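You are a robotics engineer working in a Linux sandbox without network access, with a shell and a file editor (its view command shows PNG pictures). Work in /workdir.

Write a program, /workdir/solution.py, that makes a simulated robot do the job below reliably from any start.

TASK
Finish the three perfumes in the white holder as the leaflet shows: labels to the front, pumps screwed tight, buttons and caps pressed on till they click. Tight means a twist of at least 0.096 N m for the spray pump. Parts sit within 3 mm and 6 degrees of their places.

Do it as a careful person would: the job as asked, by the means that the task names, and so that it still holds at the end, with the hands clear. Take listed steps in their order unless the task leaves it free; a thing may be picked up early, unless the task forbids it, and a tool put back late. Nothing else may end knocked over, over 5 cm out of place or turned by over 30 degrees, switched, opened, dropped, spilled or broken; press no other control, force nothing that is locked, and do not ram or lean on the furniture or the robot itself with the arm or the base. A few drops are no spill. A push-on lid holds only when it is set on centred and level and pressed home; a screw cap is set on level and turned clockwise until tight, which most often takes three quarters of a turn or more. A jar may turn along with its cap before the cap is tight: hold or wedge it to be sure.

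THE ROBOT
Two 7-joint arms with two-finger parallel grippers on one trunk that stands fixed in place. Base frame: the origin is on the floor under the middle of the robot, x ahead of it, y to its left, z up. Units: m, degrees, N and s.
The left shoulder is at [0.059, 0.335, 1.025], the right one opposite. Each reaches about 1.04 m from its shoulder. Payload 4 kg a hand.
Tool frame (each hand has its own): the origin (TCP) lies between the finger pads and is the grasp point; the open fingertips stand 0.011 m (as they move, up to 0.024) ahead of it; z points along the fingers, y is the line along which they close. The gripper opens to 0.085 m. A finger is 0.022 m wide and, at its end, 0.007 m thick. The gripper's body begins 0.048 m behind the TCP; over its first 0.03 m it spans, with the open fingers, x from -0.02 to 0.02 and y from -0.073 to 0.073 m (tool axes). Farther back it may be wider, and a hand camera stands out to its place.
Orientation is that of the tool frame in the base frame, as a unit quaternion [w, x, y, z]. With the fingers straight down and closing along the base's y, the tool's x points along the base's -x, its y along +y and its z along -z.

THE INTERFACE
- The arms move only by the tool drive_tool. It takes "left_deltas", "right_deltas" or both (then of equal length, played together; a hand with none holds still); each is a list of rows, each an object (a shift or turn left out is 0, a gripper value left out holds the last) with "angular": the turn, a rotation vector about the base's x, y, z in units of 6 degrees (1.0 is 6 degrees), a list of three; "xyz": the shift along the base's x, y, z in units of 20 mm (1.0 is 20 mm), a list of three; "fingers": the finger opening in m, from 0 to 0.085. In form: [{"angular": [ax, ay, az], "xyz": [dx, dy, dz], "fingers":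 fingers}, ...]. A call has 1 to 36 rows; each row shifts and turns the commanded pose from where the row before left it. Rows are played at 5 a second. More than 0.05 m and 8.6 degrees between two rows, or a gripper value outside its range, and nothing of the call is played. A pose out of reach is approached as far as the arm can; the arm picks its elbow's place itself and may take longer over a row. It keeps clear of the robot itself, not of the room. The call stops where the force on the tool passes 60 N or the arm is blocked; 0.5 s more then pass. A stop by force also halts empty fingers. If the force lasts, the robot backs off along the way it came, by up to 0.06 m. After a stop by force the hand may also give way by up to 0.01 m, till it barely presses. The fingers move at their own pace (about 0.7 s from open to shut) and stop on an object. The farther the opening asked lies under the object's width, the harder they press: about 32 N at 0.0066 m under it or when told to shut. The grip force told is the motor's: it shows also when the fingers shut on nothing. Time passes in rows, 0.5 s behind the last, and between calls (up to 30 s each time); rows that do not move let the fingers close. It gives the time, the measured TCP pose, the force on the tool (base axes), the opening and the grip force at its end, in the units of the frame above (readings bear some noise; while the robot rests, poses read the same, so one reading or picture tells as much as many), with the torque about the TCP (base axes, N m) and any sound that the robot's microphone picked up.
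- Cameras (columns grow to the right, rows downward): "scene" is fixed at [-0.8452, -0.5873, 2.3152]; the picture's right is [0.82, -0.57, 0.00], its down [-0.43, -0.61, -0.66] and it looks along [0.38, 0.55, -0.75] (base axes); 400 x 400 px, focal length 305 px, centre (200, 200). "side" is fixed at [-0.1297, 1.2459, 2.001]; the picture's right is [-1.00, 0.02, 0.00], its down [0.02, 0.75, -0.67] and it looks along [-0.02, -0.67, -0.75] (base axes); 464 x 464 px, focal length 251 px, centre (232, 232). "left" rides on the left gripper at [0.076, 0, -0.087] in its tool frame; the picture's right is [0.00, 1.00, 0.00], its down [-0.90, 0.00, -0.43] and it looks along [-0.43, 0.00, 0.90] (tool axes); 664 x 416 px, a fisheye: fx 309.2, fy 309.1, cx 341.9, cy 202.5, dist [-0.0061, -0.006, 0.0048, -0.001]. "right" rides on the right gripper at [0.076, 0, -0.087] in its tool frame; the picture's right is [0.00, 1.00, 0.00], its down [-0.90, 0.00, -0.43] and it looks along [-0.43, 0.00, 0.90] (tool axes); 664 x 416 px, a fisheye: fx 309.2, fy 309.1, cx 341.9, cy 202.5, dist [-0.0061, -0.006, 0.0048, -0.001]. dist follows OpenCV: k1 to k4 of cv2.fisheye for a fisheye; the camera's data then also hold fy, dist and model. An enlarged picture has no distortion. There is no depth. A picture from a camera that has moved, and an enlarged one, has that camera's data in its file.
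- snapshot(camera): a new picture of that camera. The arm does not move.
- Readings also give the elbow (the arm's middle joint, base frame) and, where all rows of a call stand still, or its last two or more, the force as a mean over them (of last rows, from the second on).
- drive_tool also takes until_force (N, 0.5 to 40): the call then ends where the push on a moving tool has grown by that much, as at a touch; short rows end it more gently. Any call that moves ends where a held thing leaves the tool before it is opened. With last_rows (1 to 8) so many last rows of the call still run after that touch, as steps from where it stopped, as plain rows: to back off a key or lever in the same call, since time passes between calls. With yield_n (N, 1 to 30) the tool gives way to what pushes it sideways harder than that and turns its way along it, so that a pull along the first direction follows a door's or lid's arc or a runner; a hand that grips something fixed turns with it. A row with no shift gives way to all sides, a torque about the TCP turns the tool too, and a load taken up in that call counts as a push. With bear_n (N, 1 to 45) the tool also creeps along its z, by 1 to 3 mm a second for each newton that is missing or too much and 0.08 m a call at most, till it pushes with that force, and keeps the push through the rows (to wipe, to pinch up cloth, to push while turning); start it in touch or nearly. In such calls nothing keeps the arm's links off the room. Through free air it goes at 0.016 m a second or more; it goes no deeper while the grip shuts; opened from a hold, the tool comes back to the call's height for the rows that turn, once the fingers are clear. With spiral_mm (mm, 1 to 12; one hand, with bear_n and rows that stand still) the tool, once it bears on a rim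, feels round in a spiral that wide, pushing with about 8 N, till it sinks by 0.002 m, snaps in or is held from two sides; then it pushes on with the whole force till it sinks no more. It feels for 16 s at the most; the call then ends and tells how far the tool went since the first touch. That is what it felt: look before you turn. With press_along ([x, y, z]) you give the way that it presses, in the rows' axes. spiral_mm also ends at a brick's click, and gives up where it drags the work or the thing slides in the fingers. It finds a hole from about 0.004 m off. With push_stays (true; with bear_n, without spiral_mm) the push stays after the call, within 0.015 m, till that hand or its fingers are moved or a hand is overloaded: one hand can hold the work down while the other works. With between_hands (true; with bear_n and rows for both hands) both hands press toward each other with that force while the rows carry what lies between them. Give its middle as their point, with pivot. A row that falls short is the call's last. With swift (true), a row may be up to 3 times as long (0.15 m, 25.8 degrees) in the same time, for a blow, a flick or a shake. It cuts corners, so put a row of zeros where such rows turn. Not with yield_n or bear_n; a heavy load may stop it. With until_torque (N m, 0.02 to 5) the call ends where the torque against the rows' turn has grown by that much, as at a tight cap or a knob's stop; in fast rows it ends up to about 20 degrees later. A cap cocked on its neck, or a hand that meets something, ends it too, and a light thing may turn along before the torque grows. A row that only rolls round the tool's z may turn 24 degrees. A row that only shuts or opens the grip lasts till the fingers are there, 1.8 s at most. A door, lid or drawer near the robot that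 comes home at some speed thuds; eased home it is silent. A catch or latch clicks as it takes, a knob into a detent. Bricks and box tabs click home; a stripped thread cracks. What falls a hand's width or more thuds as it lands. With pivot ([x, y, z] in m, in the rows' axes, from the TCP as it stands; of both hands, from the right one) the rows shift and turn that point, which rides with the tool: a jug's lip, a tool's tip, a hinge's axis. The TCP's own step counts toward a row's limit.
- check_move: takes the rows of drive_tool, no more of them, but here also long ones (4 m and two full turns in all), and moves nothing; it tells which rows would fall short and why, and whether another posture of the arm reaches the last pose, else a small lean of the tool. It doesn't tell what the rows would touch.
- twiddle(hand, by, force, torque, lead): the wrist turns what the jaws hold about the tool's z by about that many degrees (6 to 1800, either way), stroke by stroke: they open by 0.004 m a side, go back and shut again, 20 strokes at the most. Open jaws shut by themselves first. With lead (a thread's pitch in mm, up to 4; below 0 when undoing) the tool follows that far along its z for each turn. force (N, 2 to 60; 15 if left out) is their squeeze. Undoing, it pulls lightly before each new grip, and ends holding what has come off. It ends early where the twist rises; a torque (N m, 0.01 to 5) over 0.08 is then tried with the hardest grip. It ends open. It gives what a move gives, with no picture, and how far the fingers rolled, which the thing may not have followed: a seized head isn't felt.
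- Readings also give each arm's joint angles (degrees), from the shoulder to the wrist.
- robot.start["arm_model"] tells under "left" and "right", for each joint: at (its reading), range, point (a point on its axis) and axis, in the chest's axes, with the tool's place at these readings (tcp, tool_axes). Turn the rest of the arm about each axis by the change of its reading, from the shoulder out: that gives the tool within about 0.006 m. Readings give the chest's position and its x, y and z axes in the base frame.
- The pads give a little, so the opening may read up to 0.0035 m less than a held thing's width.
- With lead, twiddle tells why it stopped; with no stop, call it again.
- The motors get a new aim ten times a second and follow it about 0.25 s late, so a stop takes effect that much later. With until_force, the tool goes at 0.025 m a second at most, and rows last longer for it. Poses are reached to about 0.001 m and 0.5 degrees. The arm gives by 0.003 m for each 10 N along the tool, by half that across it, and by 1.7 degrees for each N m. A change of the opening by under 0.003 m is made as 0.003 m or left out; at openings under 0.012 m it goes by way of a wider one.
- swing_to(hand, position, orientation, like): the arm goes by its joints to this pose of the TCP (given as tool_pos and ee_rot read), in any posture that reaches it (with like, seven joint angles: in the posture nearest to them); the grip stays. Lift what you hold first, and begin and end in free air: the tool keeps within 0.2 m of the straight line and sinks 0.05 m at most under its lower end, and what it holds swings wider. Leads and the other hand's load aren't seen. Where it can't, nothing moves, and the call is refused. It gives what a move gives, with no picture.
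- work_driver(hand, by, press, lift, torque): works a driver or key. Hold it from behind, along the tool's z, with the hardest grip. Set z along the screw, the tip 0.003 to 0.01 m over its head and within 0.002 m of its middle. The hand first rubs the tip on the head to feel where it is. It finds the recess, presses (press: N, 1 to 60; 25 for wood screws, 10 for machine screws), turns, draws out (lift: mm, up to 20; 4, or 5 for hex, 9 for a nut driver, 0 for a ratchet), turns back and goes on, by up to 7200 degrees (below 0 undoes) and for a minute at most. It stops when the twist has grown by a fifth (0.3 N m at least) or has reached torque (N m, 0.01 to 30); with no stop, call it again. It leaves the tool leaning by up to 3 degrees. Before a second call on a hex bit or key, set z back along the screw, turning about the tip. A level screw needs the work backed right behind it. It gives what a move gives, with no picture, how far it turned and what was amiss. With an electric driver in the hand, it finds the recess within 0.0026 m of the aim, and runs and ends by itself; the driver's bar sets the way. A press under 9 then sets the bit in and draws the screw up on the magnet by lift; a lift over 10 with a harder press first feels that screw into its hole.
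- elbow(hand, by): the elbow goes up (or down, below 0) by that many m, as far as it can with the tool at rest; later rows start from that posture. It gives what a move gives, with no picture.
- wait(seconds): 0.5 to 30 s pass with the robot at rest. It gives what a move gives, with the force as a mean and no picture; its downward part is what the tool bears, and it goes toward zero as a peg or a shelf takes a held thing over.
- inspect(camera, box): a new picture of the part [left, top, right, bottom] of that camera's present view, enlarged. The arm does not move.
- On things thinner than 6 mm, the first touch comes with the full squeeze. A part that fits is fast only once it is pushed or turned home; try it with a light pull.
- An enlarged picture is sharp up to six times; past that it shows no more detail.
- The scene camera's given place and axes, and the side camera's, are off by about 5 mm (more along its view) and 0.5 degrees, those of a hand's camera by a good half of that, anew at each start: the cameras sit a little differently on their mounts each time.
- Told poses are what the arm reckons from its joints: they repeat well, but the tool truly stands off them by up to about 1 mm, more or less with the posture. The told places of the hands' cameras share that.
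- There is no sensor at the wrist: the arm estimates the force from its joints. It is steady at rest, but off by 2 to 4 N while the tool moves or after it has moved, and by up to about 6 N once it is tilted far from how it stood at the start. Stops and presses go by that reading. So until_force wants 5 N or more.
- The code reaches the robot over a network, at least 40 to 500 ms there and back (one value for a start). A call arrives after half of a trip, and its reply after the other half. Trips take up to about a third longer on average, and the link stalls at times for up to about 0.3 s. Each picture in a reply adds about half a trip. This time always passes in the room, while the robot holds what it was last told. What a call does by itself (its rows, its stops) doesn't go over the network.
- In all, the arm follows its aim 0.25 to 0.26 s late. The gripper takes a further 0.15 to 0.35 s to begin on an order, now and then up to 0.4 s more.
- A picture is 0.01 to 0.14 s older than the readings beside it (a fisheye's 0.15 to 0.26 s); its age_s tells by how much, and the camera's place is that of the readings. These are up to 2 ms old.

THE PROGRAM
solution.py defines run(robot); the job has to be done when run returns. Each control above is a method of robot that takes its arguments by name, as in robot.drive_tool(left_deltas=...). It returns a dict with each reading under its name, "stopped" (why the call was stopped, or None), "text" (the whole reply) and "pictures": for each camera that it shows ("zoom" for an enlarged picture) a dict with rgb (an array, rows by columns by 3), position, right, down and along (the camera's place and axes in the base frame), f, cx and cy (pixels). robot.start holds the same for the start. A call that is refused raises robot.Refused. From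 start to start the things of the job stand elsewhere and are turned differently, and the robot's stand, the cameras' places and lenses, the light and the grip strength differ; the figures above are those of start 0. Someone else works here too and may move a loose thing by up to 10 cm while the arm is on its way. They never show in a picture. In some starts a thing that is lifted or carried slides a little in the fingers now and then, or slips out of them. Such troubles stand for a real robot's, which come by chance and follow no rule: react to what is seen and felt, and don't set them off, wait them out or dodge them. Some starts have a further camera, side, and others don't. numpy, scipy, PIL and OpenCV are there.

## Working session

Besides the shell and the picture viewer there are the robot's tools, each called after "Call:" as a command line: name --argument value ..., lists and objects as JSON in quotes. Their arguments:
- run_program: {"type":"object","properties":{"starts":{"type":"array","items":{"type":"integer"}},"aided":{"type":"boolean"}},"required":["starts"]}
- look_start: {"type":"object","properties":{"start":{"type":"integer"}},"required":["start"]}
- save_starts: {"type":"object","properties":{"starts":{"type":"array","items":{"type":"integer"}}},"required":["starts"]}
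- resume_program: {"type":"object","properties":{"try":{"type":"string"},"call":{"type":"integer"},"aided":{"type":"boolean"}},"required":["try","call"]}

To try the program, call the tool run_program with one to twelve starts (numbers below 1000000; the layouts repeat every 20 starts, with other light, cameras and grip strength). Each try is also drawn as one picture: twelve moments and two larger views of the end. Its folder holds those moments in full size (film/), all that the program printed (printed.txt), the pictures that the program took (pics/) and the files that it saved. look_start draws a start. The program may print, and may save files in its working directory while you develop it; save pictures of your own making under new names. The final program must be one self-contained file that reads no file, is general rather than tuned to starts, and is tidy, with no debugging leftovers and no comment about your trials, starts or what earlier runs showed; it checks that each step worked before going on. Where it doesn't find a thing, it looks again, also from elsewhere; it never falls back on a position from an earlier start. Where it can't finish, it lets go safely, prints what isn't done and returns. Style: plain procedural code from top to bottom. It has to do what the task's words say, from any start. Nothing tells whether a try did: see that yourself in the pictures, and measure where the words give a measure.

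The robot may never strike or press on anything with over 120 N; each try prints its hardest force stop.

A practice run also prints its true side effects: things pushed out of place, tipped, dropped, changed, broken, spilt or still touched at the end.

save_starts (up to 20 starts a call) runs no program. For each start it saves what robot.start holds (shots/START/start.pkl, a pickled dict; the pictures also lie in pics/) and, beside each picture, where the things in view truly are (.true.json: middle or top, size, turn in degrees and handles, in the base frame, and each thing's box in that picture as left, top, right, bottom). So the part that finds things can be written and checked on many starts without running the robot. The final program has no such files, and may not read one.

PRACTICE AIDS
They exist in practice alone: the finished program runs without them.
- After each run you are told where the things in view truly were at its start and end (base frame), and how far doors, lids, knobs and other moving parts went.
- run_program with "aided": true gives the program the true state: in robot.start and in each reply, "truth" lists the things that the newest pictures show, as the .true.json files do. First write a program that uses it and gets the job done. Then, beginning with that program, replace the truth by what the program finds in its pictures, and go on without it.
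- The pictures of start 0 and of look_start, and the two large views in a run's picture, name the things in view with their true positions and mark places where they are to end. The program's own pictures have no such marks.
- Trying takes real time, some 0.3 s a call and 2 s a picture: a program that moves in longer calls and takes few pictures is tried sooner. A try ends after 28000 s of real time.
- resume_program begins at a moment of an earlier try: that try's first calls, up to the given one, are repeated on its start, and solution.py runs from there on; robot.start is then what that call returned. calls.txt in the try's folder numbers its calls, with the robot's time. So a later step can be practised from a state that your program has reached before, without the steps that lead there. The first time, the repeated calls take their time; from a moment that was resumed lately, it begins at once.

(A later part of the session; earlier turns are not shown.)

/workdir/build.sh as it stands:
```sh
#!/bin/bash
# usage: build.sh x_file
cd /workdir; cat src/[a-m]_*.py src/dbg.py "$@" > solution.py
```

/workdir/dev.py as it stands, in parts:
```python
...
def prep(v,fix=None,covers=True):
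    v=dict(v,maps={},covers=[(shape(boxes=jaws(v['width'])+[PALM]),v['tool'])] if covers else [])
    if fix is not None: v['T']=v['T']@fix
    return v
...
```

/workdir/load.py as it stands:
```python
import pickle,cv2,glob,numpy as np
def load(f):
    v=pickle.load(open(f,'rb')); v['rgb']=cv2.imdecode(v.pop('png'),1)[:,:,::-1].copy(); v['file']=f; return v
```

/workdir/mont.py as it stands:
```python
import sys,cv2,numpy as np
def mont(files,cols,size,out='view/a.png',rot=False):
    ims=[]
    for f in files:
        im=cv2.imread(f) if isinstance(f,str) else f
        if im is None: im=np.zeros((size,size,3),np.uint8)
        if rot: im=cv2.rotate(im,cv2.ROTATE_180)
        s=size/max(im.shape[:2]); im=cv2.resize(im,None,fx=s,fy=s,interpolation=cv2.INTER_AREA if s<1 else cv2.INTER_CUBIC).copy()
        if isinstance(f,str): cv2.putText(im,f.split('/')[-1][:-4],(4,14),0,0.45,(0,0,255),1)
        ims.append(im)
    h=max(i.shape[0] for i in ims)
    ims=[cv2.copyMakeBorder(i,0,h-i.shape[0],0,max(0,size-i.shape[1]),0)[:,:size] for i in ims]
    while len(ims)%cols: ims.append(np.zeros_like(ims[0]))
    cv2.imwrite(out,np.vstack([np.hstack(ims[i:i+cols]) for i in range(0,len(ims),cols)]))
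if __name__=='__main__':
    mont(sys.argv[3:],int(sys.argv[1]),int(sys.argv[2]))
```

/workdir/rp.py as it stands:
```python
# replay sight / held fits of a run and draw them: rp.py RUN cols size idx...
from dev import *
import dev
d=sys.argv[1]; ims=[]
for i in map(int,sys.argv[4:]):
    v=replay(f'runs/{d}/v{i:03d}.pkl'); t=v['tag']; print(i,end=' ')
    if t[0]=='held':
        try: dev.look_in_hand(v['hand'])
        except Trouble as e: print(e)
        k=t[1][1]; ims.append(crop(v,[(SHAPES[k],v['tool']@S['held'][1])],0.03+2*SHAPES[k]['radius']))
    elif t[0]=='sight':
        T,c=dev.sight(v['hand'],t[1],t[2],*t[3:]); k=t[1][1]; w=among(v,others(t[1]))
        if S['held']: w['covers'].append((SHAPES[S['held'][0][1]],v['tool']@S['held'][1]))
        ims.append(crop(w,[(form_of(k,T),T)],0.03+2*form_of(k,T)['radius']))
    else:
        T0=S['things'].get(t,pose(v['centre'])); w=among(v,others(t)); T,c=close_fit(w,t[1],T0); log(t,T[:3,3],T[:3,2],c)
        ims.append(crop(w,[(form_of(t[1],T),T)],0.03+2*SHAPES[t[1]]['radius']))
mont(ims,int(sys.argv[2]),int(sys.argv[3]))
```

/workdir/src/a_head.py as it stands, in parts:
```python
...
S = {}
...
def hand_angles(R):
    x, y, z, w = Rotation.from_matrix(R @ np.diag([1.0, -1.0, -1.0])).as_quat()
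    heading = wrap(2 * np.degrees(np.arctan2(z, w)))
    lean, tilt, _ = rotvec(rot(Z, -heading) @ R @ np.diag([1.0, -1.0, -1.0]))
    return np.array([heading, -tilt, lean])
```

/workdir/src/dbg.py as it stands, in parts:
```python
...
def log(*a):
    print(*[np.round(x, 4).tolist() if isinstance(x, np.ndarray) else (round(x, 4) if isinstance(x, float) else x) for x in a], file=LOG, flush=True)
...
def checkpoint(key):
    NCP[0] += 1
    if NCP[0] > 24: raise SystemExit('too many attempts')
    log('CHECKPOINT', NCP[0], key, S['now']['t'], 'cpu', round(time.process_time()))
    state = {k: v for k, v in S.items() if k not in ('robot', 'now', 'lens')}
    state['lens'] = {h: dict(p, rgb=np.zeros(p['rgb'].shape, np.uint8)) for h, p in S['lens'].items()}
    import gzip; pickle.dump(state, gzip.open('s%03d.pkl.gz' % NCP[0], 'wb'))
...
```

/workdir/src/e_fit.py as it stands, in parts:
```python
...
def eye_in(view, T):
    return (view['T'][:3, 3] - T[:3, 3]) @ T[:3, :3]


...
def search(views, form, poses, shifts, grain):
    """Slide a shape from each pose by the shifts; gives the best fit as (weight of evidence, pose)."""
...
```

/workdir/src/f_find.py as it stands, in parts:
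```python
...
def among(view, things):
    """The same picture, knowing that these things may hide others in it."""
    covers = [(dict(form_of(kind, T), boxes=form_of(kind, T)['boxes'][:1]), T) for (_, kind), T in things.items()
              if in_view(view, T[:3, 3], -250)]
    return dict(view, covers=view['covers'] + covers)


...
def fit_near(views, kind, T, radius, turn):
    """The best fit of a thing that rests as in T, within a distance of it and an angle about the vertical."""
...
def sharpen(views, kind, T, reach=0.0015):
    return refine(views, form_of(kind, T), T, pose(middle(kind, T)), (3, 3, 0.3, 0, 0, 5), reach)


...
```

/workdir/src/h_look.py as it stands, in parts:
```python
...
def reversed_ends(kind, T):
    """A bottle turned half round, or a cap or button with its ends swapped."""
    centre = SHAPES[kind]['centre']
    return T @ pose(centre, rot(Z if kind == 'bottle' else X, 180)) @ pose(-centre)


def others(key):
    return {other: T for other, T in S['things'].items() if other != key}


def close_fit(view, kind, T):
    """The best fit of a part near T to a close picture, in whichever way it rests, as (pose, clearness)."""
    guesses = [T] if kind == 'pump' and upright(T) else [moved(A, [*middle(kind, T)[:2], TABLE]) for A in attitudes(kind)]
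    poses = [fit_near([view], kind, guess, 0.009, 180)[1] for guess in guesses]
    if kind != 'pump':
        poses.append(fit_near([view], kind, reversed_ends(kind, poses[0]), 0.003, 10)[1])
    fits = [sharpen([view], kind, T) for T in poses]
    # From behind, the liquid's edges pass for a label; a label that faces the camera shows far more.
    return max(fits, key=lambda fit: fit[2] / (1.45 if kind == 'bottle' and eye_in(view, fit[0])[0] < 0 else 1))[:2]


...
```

```bash
cd /workdir && cat > t10.py <<'EOF'
from data import *
for d in sorted(glob.glob('runs/02[123]_start*')):
    for f in sorted(glob.glob(d+'/v*.pkl')):
        v=load(f); key=v['tag']
        if key[1]!='bottle' or ('023' in d and int(f[-7:-4]) not in (9,26,45,63,95)): continue
        S.update(v['world']); v=among(prep(v),others(key)); T=S['things'][key]
        A=fit_near([v],'bottle',T,0.009,180)[1]; B=fit_near([v],'bottle',reversed_ends('bottle',A),0.003,10)[1]
        fits=sorted([sharpen([v],'bottle',U) for U in (A,B)],key=lambda f:eye_in(v,f[0])[0])
        print(f[5:-4],key[0],'front %.2f %3.0f back %.2f %3.0f ratio %.2f'%(fits[0][1],fits[0][2]*1e3,fits[1][1],fits[1][2]*1e3,fits[0][2]/fits[1][2]))
EOF
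python t10.py & cat > t18.py <<'EOF'
from dev import *
import gzip,time
S.update(pickle.load(gzip.open(sys.argv[1]))); key=tuple(sys.argv[2:4]); T=S['things'][key]; print(T.round(3))
for f in (direct_plans,relay_plans):
    t=time.time(); P=f(key,T); print(f.__name__,len(P),'%.1fs'%(time.time()-t))
    for c,h,w,U,V in P[:4]: print(round(c,2),h,w['span'],hand_angles(U[:3,:3]).round(),U[:3,3].round(3),hand_angles(V[:3,:3]).round(),V[:3,3].round(3))
EOF
python t18.py runs/023_start0/s003.pkl.gz purple bottle; wait
```

```text
[[-0.786  0.     0.618  0.64 ]
 [ 0.618 -0.     0.786  0.643]
 [ 0.     1.     0.     0.763]
 [ 0.     0.     0.     1.   ]]
direct_plans 0 0.1s
relay_plans 30 0.8s
4.01 left 0.03 [-128.  -20.   -0.] [0.652 0.659 0.778] [ 90. -20.  -0.] [0.55  0.646 0.778]
4.44 left 0.03 [52. 20.  0.] [0.652 0.659 0.778] [-90.  20.   0.] [0.55  0.646 0.778]
4.7 left 0.03 [52. 30.  0.] [0.65  0.656 0.778] [-90.  30.   0.] [0.55  0.649 0.778]
4.71 left 0.03 [-128.  -20.   -0.] [0.652 0.659 0.778] [ 90. -20.  -0.] [0.55  0.646 0.778]
021_start11/v009 purple front 0.61 144 back 0.77 171 ratio 0.84
021_start11/v012 pink front 0.70 185 back 0.60 110 ratio 1.69
021_start11/v018 green front 0.64 159 back 0.58 101 ratio 1.57
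022_start12/v009 purple front 0.60 140 back 0.72 152 ratio 0.92
022_start12/v010 pink front 0.73 202 back 0.63 121 ratio 1.67
022_start12/v013 green front 0.71 194 back 0.65 126 ratio 1.53
022_start14/v009 green front 0.76 214 back 0.64 124 ratio 1.73
022_start14/v010 purple front 0.50  95 back 0.66 133 ratio 0.71
022_start14/v011 pink front 0.67 174 back 0.72 154 ratio 1.13
022_start15/v009 purple front 0.71 190 back 0.64 124 ratio 1.53
022_start15/v010 pink front 0.72 196 back 0.61 115 ratio 1.70
022_start15/v018 green front 0.50  93 back 0.62 117 ratio 0.79
022_start17/v009 purple front 0.66 176 back 0.49  85 ratio 2.08
022_start17/v010 green front 0.65 165 back 0.77 172 ratio 0.96
022_start17/v011 pink front 0.72 195 back 0.66 130 ratio 1.50
022_start18/v009 purple front 0.76 214 back 0.64 123 ratio 1.74
022_start18/v010 green front 0.50  95 back 0.65 126 ratio 0.75
022_start18/v014 pink front 0.65 163 back 0.75 163 ratio 1.00
022_start19/v009 purple front 0.75 211 back 0.63 120 ratio 1.76
022_start19/v010 pink front 0.70 188 back 0.61 112 ratio 1.68
022_start19/v011 green front 0.78 225 back 0.68 139 ratio 1.62
023_start0/v009 purple front 0.75 208 back 0.63 121 ratio 1.72
023_start0/v026 green front 0.71 194 back 0.62 119 ratio 1.64
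023_start0/v045 pink front 0.72 194 back 0.64 124 ratio 1.56
023_start0/v063 pink front 0.60 141 back 0.72 153 ratio 0.92
023_start0/v095 pink front 0.63 154 back 0.71 150 ratio 1.03
```

```bash
cd /workdir && sed -i 's/(1.45 if kind/(1.3 if kind/' src/h_look.py && ./build.sh && python -c "import ast;ast.parse(open('solution.py').read())"
```

```text
(no output)
```

Call:
run_program --starts '[0,1,2]'

```text
start 0: the program crashed; ended at 1781 s after 1244 calls; force stops 0; side effects: pf cap0 on the floor; picture: runs/024_start0/film.png
truly, at the start (base frame, m): square bottle middle [0.78, 0.209, 0.78], turned -178.0 degrees; square bottle middle [0.613, 0.537, 0.78], turned -172.0 degrees; square bottle middle [0.611, 0.6, 0.78], turned 16.0 degrees; spray pump middle [0.539, -0.154, 0.787], turned -94.0 degrees; spray button middle [0.545, 0.279, 0.748], turned -57.0 degrees; tall overcap middle [0.668, -0.116, 0.756], turned 134.0 degrees; spray pump middle [0.579, 0.067, 0.757], turned -81.0 degrees; spray button middle [0.569, 0.167, 0.748], turned -61.0 degrees; tall overcap middle [0.683, 0.026, 0.756], turned 174.0 degrees; spray pump middle [0.543, -0.096, 0.787], turned -94.0 degrees; spray button middle [0.616, 0.24, 0.746], turned 130.0 degrees; tall overcap middle [0.745, -0.093, 0.756], turned -113.0 degrees; pump rest middle [0.543, -0.096, 0.77], turned -94.0 degrees
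truly, at the end (base frame, m): square bottle middle [0.685, 0.31, 0.788], turned -88.0 degrees; square bottle middle [0.685, 0.23, 0.788], turned -89.0 degrees; square bottle middle [0.684, 0.149, 0.788], turned -90.0 degrees; spray pump middle [0.685, 0.31, 0.802], turned -43.0 degrees; spray button middle [0.685, 0.31, 0.845], turned -57.0 degrees; tall overcap middle [0.254, -0.393, 0.016], turned 93.0 degrees; spray pump middle [0.685, 0.23, 0.802], turned -149.0 degrees; spray button middle [0.685, 0.23, 0.845], turned -46.0 degrees; tall overcap middle [0.559, 0.306, 0.755], turned -45.0 degrees; spray pump middle [0.684, 0.149, 0.802], turned -60.0 degrees; spray button middle [0.684, 0.149, 0.845], turned 159.0 degrees; tall overcap middle [0.558, 0.186, 0.755], turned -135.0 degrees; pump rest middle [0.543, -0.096, 0.77], turned -94.0 degrees; leaflet middle [0.963, 0.181, 0.873], turned -91.0 degrees
green bottle: it does not go into its place
purple cap: its place does not show
green cap: it is no longer there
pink cap: its place does not show
purple cap: the fingers met something on the way down
green cap: its place does not show
pink cap: it is nowhere to be seen
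purple cap: its place does not show
green cap: its place does not show
purple cap: its place does not show
green cap: its place does not show
purple cap: its place does not show
green cap: its place does not show
purple cap: it does not go into its place
green cap: the left hand cannot be moved aside
too many attempts

start 1: the program ran to its end; ended at 1809 s after 1046 calls; force stops 0; side effects: pf pump0 on the floor; pf button0 on the floor; pf pump1 on the floor; pf bottle0 broken; picture: runs/024_start1/film.png
truly, at the start (base frame, m): square bottle middle [0.594, 0.376, 0.78], turned 89.0 degrees; square bottle middle [0.656, 0.229, 0.78], turned -69.0 degrees; square bottle middle [0.665, 0.315, 0.78], turned 93.0 degrees; spray pump middle [0.586, -0.343, 0.787], turned -104.0 degrees; spray button middle [0.636, -0.116, 0.746], turned -5.0 degrees; tall overcap middle [0.754, -0.147, 0.756], turned -142.0 degrees; spray pump middle [0.636, -0.166, 0.758], turned -43.0 degrees; spray button middle [0.57, -0.09, 0.746], turned 136.0 degrees; tall overcap middle [0.515, -0.326, 0.756], turned 110.0 degrees; spray pump middle [0.599, -0.287, 0.787], turned -104.0 degrees; spray button middle [0.577, 0.127, 0.748], turned -68.0 degrees; tall overcap middle [0.768, 0.1, 0.756], turned -11.0 degrees; pump rest middle [0.599, -0.287, 0.77], turned -104.0 degrees
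truly, at the end (base frame, m): square bottle middle [-14.414, -6.19, -59.962], turned -122.0 degrees; square bottle middle [0.685, 0.03, 0.788], turned -90.0 degrees; square bottle middle [0.685, -0.05, 0.788], turned -90.0 degrees; spray pump middle [0.5, -0.372, 0.017], turned 92.0 degrees; spray button middle [0.466, -0.347, 0.008], turned -137.0 degrees; tall overcap middle [0.754, -0.147, 0.756], turned -142.0 degrees; spray pump middle [0.848, 0.38, 0.017], turned -1.0 degrees; spray button middle [0.57, -0.09, 0.746], turned 136.0 degrees; tall overcap middle [0.515, -0.326, 0.756], turned 110.0 degrees; spray pump middle [0.685, -0.05, 0.802], turned -75.0 degrees; spray button middle [0.685, -0.05, 0.845], turned -83.0 degrees; tall overcap middle [0.685, -0.05, 0.84], turned 135.0 degrees; pressure gauge middle [0.605, 0.515, 0.766], turned -90.0 degrees; gauge rest middle [0.605, 0.515, 0.748], turned -90.0 degrees; inlet frame middle [0.565, 0.65, 0.746], turned -90.0 degrees; inlet frame middle [0.655, 0.65, 0.746], turned -90.0 degrees
green bottle: a move was stopped: stopped in row 7 (left hand): the held thing left the tool; the commanded pose is now the measured one
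green pump: its place does not show
green pump: its place does not show
green pump: its place does not show
green pump: the fingers did not close on it
green pump: its place does not show
green pump: it is nowhere to be seen
pink button: its place does not show
pink button: it is nowhere to be seen
purple cap: its place does not show
not done: the pump of the green perfume
not done: the button of the pink perfume
not done: the button of the green perfume
not done: the cap of the pink perfume
not done: the cap of the green perfume

start 2: the program crashed; ended at 2115 s after 1595 calls; force stops 0; side effects: pf pump0 on the floor; picture: runs/024_start2/film.png
truly, at the start (base frame, m): square bottle middle [0.749, -0.01, 0.78], turned -27.0 degrees; square bottle middle [0.767, 0.228, 0.78], turned -146.0 degrees; square bottle middle [0.625, 0.101, 0.78], turned 157.0 degrees; spray pump middle [0.556, -0.469, 0.787], turned -85.0 degrees; spray button middle [0.619, -0.065, 0.748], turned -61.0 degrees; tall overcap middle [0.723, -0.275, 0.756], turned -152.0 degrees; spray pump middle [0.547, -0.212, 0.757], turned -130.0 degrees; spray button middle [0.531, -0.128, 0.746], turned -128.0 degrees; tall overcap middle [0.722, -0.404, 0.756], turned -61.0 degrees; spray pump middle [0.582, -0.279, 0.758], turned -59.0 degrees; spray button middle [0.566, -0.015, 0.748], turned -66.0 degrees; tall overcap middle [0.809, -0.12, 0.756], turned 58.0 degrees; pump rest middle [0.55, -0.411, 0.77], turned -85.0 degrees
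truly, at the end (base frame, m): square bottle middle [0.685, 0.01, 0.788], turned -90.0 degrees; square bottle middle [0.684, -0.071, 0.788], turned -90.0 degrees; square bottle middle [0.684, -0.151, 0.788], turned -90.0 degrees; spray pump middle [-0.172, -0.377, 0.018], turned -64.0 degrees; spray button middle [0.619, -0.065, 0.748], turned -61.0 degrees; tall overcap middle [0.723, -0.275, 0.756], turned -152.0 degrees; spray pump middle [0.684, -0.071, 0.802], turned -166.0 degrees; spray button middle [0.684, -0.071, 0.845], turned 132.0 degrees; tall overcap middle [0.557, -0.219, 0.756], turned -89.0 degrees; spray pump middle [0.684, -0.151, 0.802], turned -124.0 degrees; spray button middle [0.684, -0.151, 0.845], turned -75.0 degrees; tall overcap middle [0.673, -0.392, 0.755], turned -180.0 degrees; pump rest middle [0.55, -0.411, 0.77], turned -85.0 degrees; inlet frame middle [0.565, 0.55, 0.746], turned -90.0 degrees; pressure gauge middle [0.605, 0.415, 0.766], turned -90.0 degrees; gauge rest middle [0.605, 0.415, 0.748], turned -90.0 degrees
pink pump: a move was stopped: stopped in row 15 (right hand): the held thing left the tool; the commanded pose is now the measured one
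pink pump: it is nowhere to be seen
green button: it is no longer there
purple cap: the left hand cannot be moved aside
green cap: it does not go into its place
purple cap: it does not go into its place
green cap: its place does not show
purple cap: its place does not show
green cap: its place does not show
purple cap: it does not go into its place
green cap: its place does not show
purple cap: its place does not show
green cap: its place does not show
purple cap: its place does not show
green cap: it does not go into its place
too many attempts
```

```bash
cd /workdir && cat > hl.py <<'EOF'
# high-level log: hl.py RUN cp_from cp_to [m]   (m: with moves)
import sys,re
run=sys.argv[1]; a,b=int(sys.argv[2]),int(sys.argv[3]); moves=len(sys.argv)>4
cp=0; z=''; nchk=0
for l in open(f'/workdir/runs/{run}/log.txt'):
    if l.startswith('CHECKPOINT'): cp=int(l.split()[1])
    if not a<=cp<=b: continue
    l=re.sub(r"np.float64|[][,'()]",'',l); l=re.sub(r' +',' ',l).strip()
    if l.startswith('zoom'): z=l.split()[1]; continue
    if l.startswith(('check ','refused')): nchk+=1; continue
    if l[:2] in('l ','r '):
        l=l.replace('; the commanded pose is now the measured one','').replace('stopped in ','')
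        if not moves and not re.search('row |heard|torque',l): continue
        l=re.sub(r' err .*? F',' F',l); l=re.sub(r' M .*? w ',' w ',l)
    if l.startswith('examine'): l=re.sub(r'\{.*','',l)
    if l.startswith(('sight','examine','in hand')): l='#'+z+' '+l
    if nchk: l=f'[{nchk} short] '+l; nchk=0
    print(l[:190])
EOF
grep -h "CHECKPOINT" runs/024_start1/log.txt | tr -d "(),'" | awk '{printf "%s:%s %s; ",$2,$3,$4}'; echo; python hl.py 024_start1 2 3 m | head -60
```

```text
1:purple bottle; 2:green bottle; 3:pink bottle; 4:green bottle; 5:purple pump; 6:green pump; 7:pink pump; 8:green pump; 9:green pump; 10:green pump; 11:green pump; 12:green pump; 13:purple button; 14:pink button; 15:pink button; 16:pink button; 17:purple cap; 18:purple cap; 
CHECKPOINT 2 green bottle 161.3 cpu 18
l 163.9 0.685 -0.0372 0.9505 -90.2 23.7 0.3 F 0.3 -0.3 -0.4 w 0.0405
l 167.4 0.4946 0.1656 0.9511 -29.6 40.3 -0.4 F 0.8 -1.2 0.5 w 0.0405
l 169.2 0.4943 0.167 0.9146 -29.7 40.1 -0.1 F 1.6 -0.1 0.7 w 0.0405
l 170.8 0.4943 0.1671 0.9146 -29.7 40.1 -0.1 F 1.6 -0.1 0.8 w 0.0405
#17 examine green bottle 0.6537 0.2301 0.7401 0.0 0.0 1.0 0.685 
plan green bottle 0.2269 left True 0.046 0.057 21.0 20.0 0.0 0.0 20.0 0.0 -7.0 0.0 54.0 True
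l 174.3 0.4944 0.1672 0.9511 -29.7 40.1 -0.0 F 1.3 0.3 -1.4 w 0.0405
l 177.2 0.6478 0.228 0.9507 21.4 20.0 -0.2 F -0.2 -1.1 -1.0 w 0.0575
l 178.8 0.6474 0.2279 0.8453 21.4 20.1 -0.1 F 0.8 -1.1 0.2 w 0.0575
l 180.4 0.6476 0.2278 0.8455 21.3 20.1 -0.2 F 0.7 -0.6 0.2 w 0.0575
#18 sight green bottle 0.6546 0.2287 0.7401 0.8 -1.4 0.1 0.6666
l 183.7 0.6485 0.2259 0.8056 21.8 20.1 -0.1 F 2.3 1.2 1.3 w 0.0575
l 184.9 0.6484 0.227 0.7979 21.3 20.0 0.2 F 2.9 0.8 -0.2 w 0.0575
l 186.8 0.6468 0.226 0.7941 21.4 19.9 0.3 F 2.6 0.2 -0.7 w 0.0575
l 188.3 0.6474 0.2258 0.7939 21.3 20.0 0.2 F 2.9 0.0 -0.8 w 0.0575
#19 sight green bottle 0.6549 0.2289 0.7402 0.3 0.2 0.1 0.6461
l 190.2 0.6488 0.2261 0.794 21.9 20.3 -0.2 F 2.6 0.0 -0.8 w 0.0575
l 191.8 0.6488 0.2262 0.794 22.0 20.3 -0.2 F 2.6 0.1 -0.9 w 0.0575
#20 sight green bottle 0.655 0.2285 0.7403 0.1 -0.3 0.1 0.6313
l 194.4 0.6486 0.2264 0.7941 22.0 20.2 -0.1 F 2.2 0.5 -0.6 w 0.046
l 196.2 0.6484 0.2265 0.8224 21.9 20.3 -0.2 F 0.0 0.5 -1.2 w 0.046
l 198.5 0.6516 0.1053 0.8355 8.4 20.2 -0.2 F 1.0 -0.6 -1.0 w 0.0365 row 7 left hand: the held thing left the tool
TROUBLE green bottle a move was stopped: stopped in row 7 left hand: the held thing left the tool; the commanded pose is now the measured one
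l 200.1 0.6514 0.1056 0.8858 8.4 20.2 -0.3 F 1.4 -0.3 -2.4 w 0.0365
CHECKPOINT 3 pink bottle 200.1 cpu 21
l 201.8 0.6512 0.1052 0.95 8.5 20.2 -0.2 F 0.2 -0.7 -1.2 w 0.0365
l 205.2 0.4215 0.3657 0.9499 60.0 39.9 -0.1 F 1.2 -0.6 -2.9 w 0.0365
l 206.2 0.4221 0.3657 0.9136 59.9 40.1 0.1 F 1.4 -2.1 -0.8 w 0.0365
l 207.8 0.4221 0.3654 0.914 59.9 39.9 -0.1 F 1.4 -1.9 -1.1 w 0.0365
#21 examine pink bottle 0.593 0.3748 0.74 0.0 0.0 1.0 0.6098 
plan pink bottle 0.1727 left True 0.03 0.041 89.0 -0.0 0.0 -90.0 -0.0 0.0 0.0 0.0 54.0 True
l 211.1 0.421 0.3651 0.9504 59.9 39.8 -0.2 F 1.2 -1.5 -2.8 w 0.0365
l 213.4 0.594 0.3748 0.9497 89.2 -0.1 0.4 F -0.3 -0.2 -0.5 w 0.0415
l 214.8 0.5943 0.3749 0.8437 89.2 -0.1 0.2 F 0.9 -0.5 -0.8 w 0.0415
l 216.4 0.5941 0.3747 0.8436 89.2 -0.1 0.2 F 0.9 -0.4 -0.7 w 0.0415
#22 sight pink bottle 0.5945 0.3739 0.7401 1.5 -0.9 0.1 0.613
l 219.8 0.5943 0.3742 0.8054 87.6 0.3 -0.4 F 0.2 -1.5 -0.7 w 0.0415
l 221.1 0.5942 0.3736 0.7979 87.6 -0.1 0.2 F 0.4 -1.9 0.2 w 0.0415
l 222.2 0.5948 0.3736 0.7942 87.1 -0.2 -0.1 F 0.5 -1.5 0.6 w 0.0415
l 223.8 0.595 0.3739 0.7939 87.1 -0.2 -0.1 F 0.6 -1.5 0.3 w 0.0415
#23 sight pink bottle 0.5944 0.374 0.7402 -0.2 0.1 0.1 0.5706
l 226.3 0.595 0.3739 0.7941 87.1 -0.2 -0.1 F 0.5 -1.7 0.6 w 0.03
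l 228.0 0.5942 0.3731 0.8073 87.1 -0.2 -0.1 F 0.4 -0.9 -2.4 w 0.03
l 234.2 0.6814 0.1262 0.8355 -90.2 -0.3 -0.2 F -1.3 0.1 -1.0 w 0.03
l 235.3 0.6812 0.1263 0.8424 -90.1 -0.3 -0.2 F -1.5 0.5 -1.8 w 0.03
l 236.9 0.6816 0.1261 0.8426 -90.1 -0.3 -0.2 F -1.4 0.4 -1.7 w 0.03
#24 in hand pink bottle 0.1 -0.1 -0.6 -0.1 -0.2 0.1 0.65 124 0.65 124
#25 sight white holder 0.6854 0.0322 0.7638 3.8 2.4 -0.9 0.7955
l 240.0 0.685 0.1128 0.8272 -90.2 -0.1 0.2 F -0.7 0.3 -1.3 w 0.03
l 241.1 0.6852 0.1129 0.8237 -89.6 -0.2 0.2 F 0.1 -0.1 -1.6 w 0.03
l 242.1 0.686 0.1125 0.8196 -90.1 -0.1 0.2 F -1.0 0.2 -0.3 w 0.03
miss 0.7 -0.3 19.3
l 244.2 0.6851 0.1132 0.8113 -90.1 -0.1 0.2 F -0.1 -0.8 -1.2 w 0.03
l 246.0 0.6852 0.1122 0.8022 -89.6 0.2 -0.0 F -1.3 0.4 4.9 w 0.03
l 247.6 0.6853 0.1122 0.8022 -89.6 0.2 -0.0 F -1.1 0.2 4.7 w 0.03
insert pink bottle 0.0 -0.6 1.9
l 249.9 0.6853 0.1123 0.8022 -89.5 0.3 -0.0 F -0.1 -0.2 1.1 w 0.0415
l 251.7 0.6849 0.1118 0.8491 -89.7 0.4 0.2 F 0.6 -0.9 -0.5 w 0.0415
l 253.2 0.6848 0.112 0.8487 -89.7 0.4 0.2 F 0.4 -0.9 -0.7 w 0.0415
```

View /workdir/runs/024_start1/film.png

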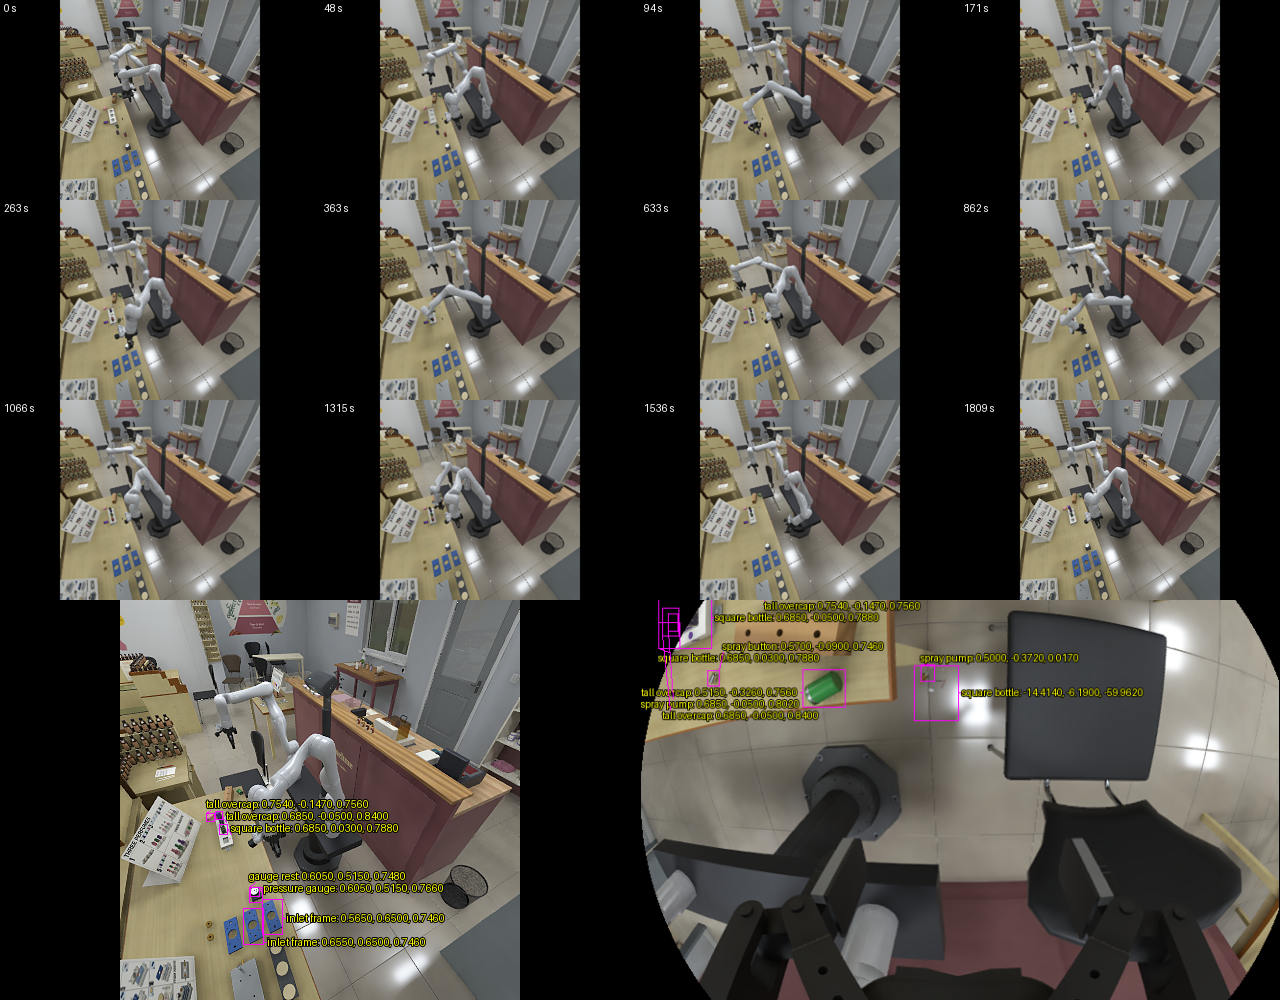

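```bash
cd /workdir && for s in 0 1 2; do d=runs/024_start$s; ls -l --time-style=full-iso $d/v001.pkl $d/v050.pkl $(ls $d/v*.pkl | tail -1) $d/film.png $d/pics/000_left.png | awk '{print $7,$9}' | sed -E 's/\.[0-9]{9}//' | tr '\n' ' '; echo; awk '{print $4}' $d/calls.txt | sort | uniq -c | tr '\n' ' '; grep CHECKPOINT $d/log.txt | tail -1; done; du -sh runs; df -h . | tail -1
```

```text
00:00:00 runs/024_start0/film.png 00:00:00 runs/024_start0/pics/000_left.png 04:44:59 runs/024_start0/v001.pkl 05:00:08 runs/024_start0/v050.pkl 05:53:12 runs/024_start0/v202.pkl 
    200 check_move     650 drive_tool     202 inspect       3 twiddle     189 wait CHECKPOINT 24 ('green', 'cap') 1774.9 cpu 149
00:00:00 runs/024_start1/film.png 00:00:00 runs/024_start1/pics/000_left.png 04:45:00 runs/024_start1/v001.pkl 05:05:01 runs/024_start1/v050.pkl 05:48:30 runs/024_start1/v179.pkl 
    168 check_move     524 drive_tool     179 inspect       2 twiddle     173 wait CHECKPOINT 18 ('purple', 'cap') 1682.2 cpu 158
00:00:00 runs/024_start2/film.png 00:00:00 runs/024_start2/pics/000_left.png 04:44:55 runs/024_start2/v001.pkl 05:02:06 runs/024_start2/v050.pkl 06:08:16 runs/024_start2/v233.pkl 
    325 check_move     809 drive_tool     233 inspect       2 twiddle     226 wait CHECKPOINT 24 ('green', 'cap') 1959.3 cpu 207
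1.4G	runs
/dev/vda        252G  3.0G   79G   4% /
```

```bash
cd /workdir && python hl.py 024_start1 4 15 | grep -v "^miss" | cut -c1-140 | head -120
```

```text
CHECKPOINT 4 green bottle 253.2 cpu 25
#33 examine green bottle 0.6414 0.1857 0.763 -0.5031 -0.8642 0.0 0.3218 
#34 examine green bottle 0.6362 0.179 0.763 -0.4955 -0.8686 0.0 0.6449 
plan green bottle 3.4407 left True 0.03 0.041 60.0 50.0 -0.0 90.0 -40.0 -0.0 0.0 13.0 67.0 True
#35 sight green bottle 0.6358 0.177 0.763 -0.4 -2.0 -0.0 0.6194
#36 sight green bottle 0.6359 0.1773 0.7629 0.1 0.3 -0.1 0.7204
#37 in hand green bottle -1.5 0.4 2.1 -0.2 0.8 0.1 0.39 25 0.58 77
#38 sight white holder 0.6855 0.0253 0.7651 4.0 -4.6 0.4 0.7574
l 364.8 0.6853 0.042 0.8299 90.1 -40.5 0.0 F -0.9 0.5 -3.0 w 0.03 row 3 left hand: the force on the tool changed by as much as was asked; th
insert green bottle -1.4 3.6 2.2
#39 sight green bottle 0.6852 0.0288 0.7499 3.7 -1.0 2.2 0.5602
CHECKPOINT 5 purple pump 390.3 cpu 42
#40 examine purple pump 0.5971 -0.2865 0.8001 0.0 0.0 1.0 0.6067 
plan purple pump 0.9353 right True 0.0222 0.033 1.0 20.0 0.0 30.0 20.0 0.0 -3.0 0.0 29.0 True
#41 sight purple pump 0.5991 -0.2869 0.8 2.0 -0.4 -0.1 0.6506
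#42 sight purple pump 0.599 -0.2871 0.7999 -0.1 -0.2 -0.1 0.6695
#43 in hand purple pump -0.4 -0.0 1.7 -0.0 -1.0 0.0 0.57 68 0.56 65
#44 sight purple bottle 0.6851 -0.0499 0.748 -0.8 -2.0 0.2 0.5619
insert purple pump -0.6 -0.3 2.0
#45 sight purple pump 0.6843 -0.0503 0.8181 -0.7 -0.4 -1.2 0.6925
#46 sight purple pump 0.6847 -0.0504 0.8191 0.4 -0.0 -0.1 0.7
#47 sight purple pump 0.6843 -0.0505 0.8188 -0.5 -0.2 -0.3 0.7267
r 539.9 0.6846 -0.05 0.8415 25.7 -0.6 0.5 F 0.1 0.0 0.9 w 0.0325 the twist at the wrist rose to the torque asked for {fingers rolled: 711.0 
#48 sight purple pump 0.6843 -0.0501 0.8151 -0.8 -0.2 -0.6 0.7136
CHECKPOINT 6 green pump 544.3 cpu 50
#49 examine green pump 0.6485 -0.1677 0.7548 0.9622 -0.1072 -0.2504 0.5098 
plan green pump 2.8844 right True 0.0222 0.033 -6.0 -15.0 -0.0 0.0 90.0 -0.0 -18.0 0.0 19.0 True
plan green pump 2.9002 right True 0.0222 0.033 -7.0 -15.0 6.0 15.0 90.0 -0.0 -20.0 0.0 19.0 True
plan green pump 2.9176 right True 0.0222 0.033 -7.0 -15.0 6.0 -15.0 90.0 -0.0 -20.0 0.0 19.0 True
plan green pump 2.9337 right True 0.0222 0.033 -6.0 -15.0 -0.0 15.0 90.0 -0.0 -20.0 0.0 19.0 True
plan green pump 2.9511 right True 0.0222 0.033 -6.0 -15.0 -0.0 -15.0 90.0 -0.0 -20.0 0.0 19.0 True
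plan green pump 3.1535 right True 0.0222 0.033 -6.0 -15.0 -0.0 0.0 90.0 -0.0 -18.0 0.0 14.0 True
plan green pump 3.1969 right True 0.0222 0.033 -7.0 -15.0 6.0 0.0 90.0 -0.0 -20.0 0.0 14.0 True
#50 sight green pump 0.6487 -0.1677 0.7547 0.2 -0.0 -0.0 0.5251
#51 sight green pump 0.6487 -0.1679 0.7547 -0.1 -0.2 -0.1 0.5126
#52 sight green pump 0.6482 -0.1676 0.7546 -0.4 0.3 -0.0 0.5071
#53 in hand green pump 0.2 0.1 0.5 -0.1 0.6 -0.1 0.61 97 0.57 85
#54 sight green bottle 0.6776 0.0255 0.7476 -7.6 -3.3 -0.1 0.5565
r 597.6 0.6575 0.0255 0.8816 0.2 89.4 0.6 F -3.9 4.2 2.0 w 0.0215 row 4 right hand: the force on the tool changed by as much as was asked; t
insert green pump 0.9 -0.2 51.9
#55 in hand green pump -0.6 -0.1 -0.5 0.1 -0.9 0.2 0.62 97 0.62 97
#56 sight green bottle 0.6736 0.0231 0.7477 -4.0 -2.4 0.0 0.0002
TROUBLE green pump its place does not show
#57 in hand green pump 0.6 -0.4 -0.5 0.1 -0.9 0.1 0.6 92 0.58 87
CHECKPOINT 7 pink pump 628.7 cpu 56
#58 examine pink pump 0.5865 -0.3439 0.8001 0.0 0.0 1.0 0.6608 
plan pink pump 0.8345 right True 0.0222 0.033 1.0 20.0 -0.0 31.0 20.0 -0.0 -3.0 0.0 29.0 True
#59 sight pink pump 0.5857 -0.3434 0.8 -0.7 0.5 -0.1 0.7363
#60 sight pink pump 0.5857 -0.3434 0.7999 -0.1 -0.1 -0.1 0.7008
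#61 in hand pink pump -1.0 0.1 0.7 -0.1 -1.1 0.0 0.57 71 0.66 93
#62 sight pink bottle 0.6845 0.1091 0.7478 -1.2 -1.8 0.1 0.6149
insert pink pump -0.3 0.5 3.4
#63 sight pink pump 0.6849 0.109 0.8188 0.4 -0.1 -0.4 0.7875
#64 sight pink pump 0.6838 0.1103 0.8192 -1.2 1.4 -0.1 0.7585
#65 sight pink pump 0.684 0.1103 0.8195 0.2 -0.0 0.3 0.7756
l 776.4 0.6854 0.1096 0.8433 -19.6 -0.4 0.1 F 0.4 -1.9 -0.3 w 0.0335 the twist at the wrist rose to the torque asked for {fingers rolled: 72
#66 sight pink pump 0.6832 0.1108 0.8151 -1.4 1.7 -0.6 0.7522
CHECKPOINT 8 green pump 781.4 cpu 64
#67 examine green pump 0.5483 0.0333 0.7548 0.6913 -0.6778 -0.2504 0.4753 
plan green pump 1.5204 left True 0.0222 0.033 -44.0 -15.0 -0.0 -5.0 90.0 -0.0 -20.0 0.0 14.0 True
#68 sight green pump 0.5472 0.032 0.7547 -1.1 -1.4 -0.0 0.5923
#69 sight green pump 0.5472 0.0323 0.7547 0.0 0.3 -0.0 0.6181
#70 in hand green pump 0.3 -0.3 -0.1 0.0 0.3 0.0 0.64 104 0.65 104
#71 sight green bottle 0.6712 0.0239 0.7477 -6.4 -1.6 0.0 0.0
TROUBLE green pump its place does not show
#72 in hand green pump -1.2 -0.1 -1.0 -0.0 -0.2 -0.0 0.48 57 0.69 118
CHECKPOINT 9 green pump 839.4 cpu 68
#73 examine green pump 0.5694 0.3353 0.7548 0.9681 0.0025 -0.2504 0.4837 
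plan green pump 1.1953 left True 0.0222 0.033 0.0 -25.0 -0.0 -5.0 80.0 -0.0 -19.0 0.0 18.0 True
#74 sight green pump 0.5688 0.3337 0.7548 -0.6 -1.6 0.0 0.5913
#75 sight green pump 0.5687 0.3335 0.7549 -0.1 -0.2 0.1 0.6561
#76 in hand green pump 0.6 -0.2 0.4 0.7 1.5 0.5 0.61 92 0.61 95
#77 sight green bottle 0.6751 0.0247 0.7477 -2.5 -0.8 -0.0 0.1625
TROUBLE green pump its place does not show
#78 in hand green pump -1.8 -0.1 1.5 -0.2 0.5 -0.1 0.38 25 0.65 106
CHECKPOINT 10 green pump 898.0 cpu 72
#79 examine green pump 0.5719 0.3372 0.7548 0.688 -0.6811 -0.2504 0.5781 
plan green pump 1.1967 left True 0.0222 0.033 -45.0 -25.0 -0.0 -5.0 80.0 -0.0 -19.0 0.0 18.0 True
#80 sight green pump 0.5731 0.3391 0.7548 1.2 1.9 0.1 0.6122
#81 sight green pump 0.5727 0.3391 0.7549 -0.4 0.0 0.1 0.6418
TROUBLE green pump the fingers did not close on it
CHECKPOINT 11 green pump 927.2 cpu 75
#82 examine green pump 0.5723 0.3383 0.7548 0.6937 -0.6754 -0.2504 0.5835 
plan green pump 1.1965 left True 0.0222 0.033 -44.0 -25.0 -0.0 -5.0 80.0 -0.0 -19.0 0.0 18.0 True
#83 sight green pump 0.5734 0.3396 0.7548 1.1 1.3 0.0 0.6295
#84 sight green pump 0.573 0.34 0.755 -0.3 0.4 0.2 0.6463
#85 in hand green pump -5.2 -0.2 4.2 0.2 2.0 0.2 0.26 -12 0.56 82
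#86 sight green bottle 0.6742 0.0238 0.7477 -3.5 -1.7 -0.0 0.1401
TROUBLE green pump its place does not show
CHECKPOINT 12 green pump 968.2 cpu 79
l 975.8 0.5755 0.66 1.091 0.0 16.9 -0.3 F -0.3 -1.3 -0.4 w 0.0853 {heard: thud thud}
[2 short] #92 examine green pump 0.5592 -0.1069 0.7548 0.5901 0.7676 -0.2504 0.0854 
#93 examine green pump 0.6207 -0.2161 0.8001 0.0 0.0 1.0 0.0531 
#94 examine green pump 0.5835 -0.2856 0.8001 0.0 0.0 1.0 0.0613 
#95 examine green pump 0.5779 -0.3342 0.8001 0.0 0.0 1.0 0.0565 
#102 examine green pump 0.6205 -0.2164 0.8002 0.0 0.0 1.0 0.0526 
#103 examine green pump 0.8296 0.5537 0.7548 0.4496 0.8574 -0.2504 0.1454 
[2 short] #104 examine green pump 0.6022 -0.2769 0.8002 0.0 0.0 1.0 0.0514 
#105 examine green pump 0.8294 0.6155 0.7548 0.4829 0.8391 -0.2504 0.1575 
[2 short] #111 examine green pump 0.6015 -0.2347 0.8001 0.0 0.0 1.0 0.059 
#112 examine green pump 0.588 -0.2913 0.8001 0.0 0.0 1.0 0.0573 
#113 examine green pump 0.5532 0.7833 0.7548 0.3788 -0.891 -0.2504 0.1191 
[4 short] #114 examine green pump 0.5841 -0.3513 0.8001 0.0 0.0 1.0 0.0549 
TROUBLE green pump it is nowhere to be seen
CHECKPOINT 13 purple button 1208.6 cpu 108
#115 examine purple button 0.5753 0.128 0.74 0.0 0.0 1.0 0.6902 
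plan purple button 0.7686 left True 0.013 0.024 -15.0 20.0 -0.0 -30.0 20.0 0.0 -4.0 0.0 29.0 True
#116 sight purple button 0.5759 0.1275 0.74 0.6 -0.5 -0.0 0.6337
#117 sight purple button 0.5763 0.1275 0.74 0.4 -0.0 0.0 0.7228
#118 in hand purple button -0.2 0.1 0.2 -0.0 -0.3 0.0 0.68 36 0.57 25
#119 sight purple pump 0.6835 -0.0487 0.8151 -0.8 1.4 -0.6 0.6699
l 1252.6 0.6797 -0.0471 0.8664 -29.6 20.5 0.3 F -0.2 0.0 6.7 w 0.0127 {heard: snap}
insert purple button -0.0 -0.5 0.1 snap
#120 sight purple button 0.6839 -0.0489 0.8375 0.4 -0.2 -0.2 0.6179
CHECKPOINT 14 pink button 1259.2 cpu 113
#121 examine pink button 0.6261 -0.1139 0.7465 0.9969 -0.0783 -0.0 0.7453 
plan pink button 2.7216 right False 0.016 0.027 86.0 0.0 0.0 45.0 0.0 -0.0 21.0 0.0 8.0 True
[2 short] #122 sight pink button 0.628 -0.1165 0.7465 1.9 -2.6 0.0 0.7248
#123 sight pink button 0.6282 -0.1168 0.7465 0.2 -0.3 0.0 0.7281
#124 in hand pink button 0.3 0.5 0.2 0.1 0.0 -0.0 0.82 38 0.8 35
```

```bash
cd /workdir && cat > tm.py <<'EOF'
import os,sys,glob,numpy as np
for d in sys.argv[1:]:
    fs=sorted(glob.glob(f'runs/{d}/v*.pkl')); real=np.array([os.path.getmtime(f) for f in fs])
    calls=[l.split() for l in open(f'runs/{d}/calls.txt')]
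    idx=[i for i,c in enumerate(calls) if c[3]=='inspect']
    A=[]
    for i,j in zip(idx,idx[1:]):
        seg=calls[i+1:j+1]
        A.append([1,float(calls[j][1])-float(calls[i][1]),sum(c[3]=='check_move' for c in seg),sum(c[3]=='drive_tool' for c in seg)])
    A=np.array(A); b=np.diff(real)[:len(A)]
    print(d,'total %.0f s'%b.sum(),'per picture, sim s, check, drive',np.linalg.lstsq(A,b,rcond=None)[0].round(2),'sums',A.sum(0).round(), 'min gap',np.sort(b)[:len(b)//8:3].round(1))
EOF
python tm.py 023_start0 024_start0 024_start1 024_start2 022_start12; nproc; uptime
```

```text
023_start0 total 2262 s per picture, sim s, check, drive [-0.54  2.17 -0.29 -0.1 ] sums [ 141. 1112.  115.  401.] min gap [2.4 2.8 3.1 3.2 3.4 3.7]
024_start0 total 4093 s per picture, sim s, check, drive [-0.28  2.34 -0.86  0.31] sums [ 201. 1754.  174.  642.] min gap [2.8 3.  3.1 3.2 3.3 3.3 3.4 3.5 3.5]
024_start1 total 3810 s per picture, sim s, check, drive [-1.11  2.24 -1.42  0.46] sums [ 178. 1789.  165.  520.] min gap [3.4 3.7 4.  4.3 4.3 4.5 4.8 7.2]
024_start2 total 5001 s per picture, sim s, check, drive [-1.73  2.32  0.92  0.31] sums [ 232. 2095.  323.  802.] min gap [2.3 2.7 2.8 2.9 3.  3.  3.1 3.1 3.2 3.2]
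022_start12 total 209 s per picture, sim s, check, drive [ 1.21  2.28 -3.54 -1.36] sums [ 22. 149.  24.  53.] min gap [5.]
2
 06:11:51 up  6:15,  0 users,  load average: 0.20, 0.07, 0.06
```

```bash
cd /workdir && python rp.py 024_start1 4 430 25 38 39 54 56 71 77 86 | cut -c1-120
```

```text
25 sight ('white', 'holder') [0.6854, 0.0322, 0.7638] [3.8, 2.4, -0.9] 0.796
38 sight ('white', 'holder') [0.6855, 0.0253, 0.7651] [4.0, -4.6, 0.4] 0.7559
39 sight ('green', 'bottle') [0.6852, 0.0289, 0.7499] [3.7, -1.0, 2.2] 0.5604
54 sight ('green', 'bottle') [0.6812, 0.0256, 0.7477] [-4.0, -3.2, 0.0] 0.0
56 sight ('green', 'bottle') [0.6736, 0.0231, 0.7477] [-4.0, -2.4, 0.0] 0.0002
71 sight ('green', 'bottle') [0.6712, 0.0239, 0.7477] [-6.4, -1.6, 0.0] 0.0
77 sight ('green', 'bottle') [0.675, 0.0247, 0.7477] [-2.6, -0.8, -0.0] 0.1622
86 sight ('green', 'bottle') [0.6742, 0.0238, 0.7477] [-3.5, -1.7, -0.0] 0.1367
```

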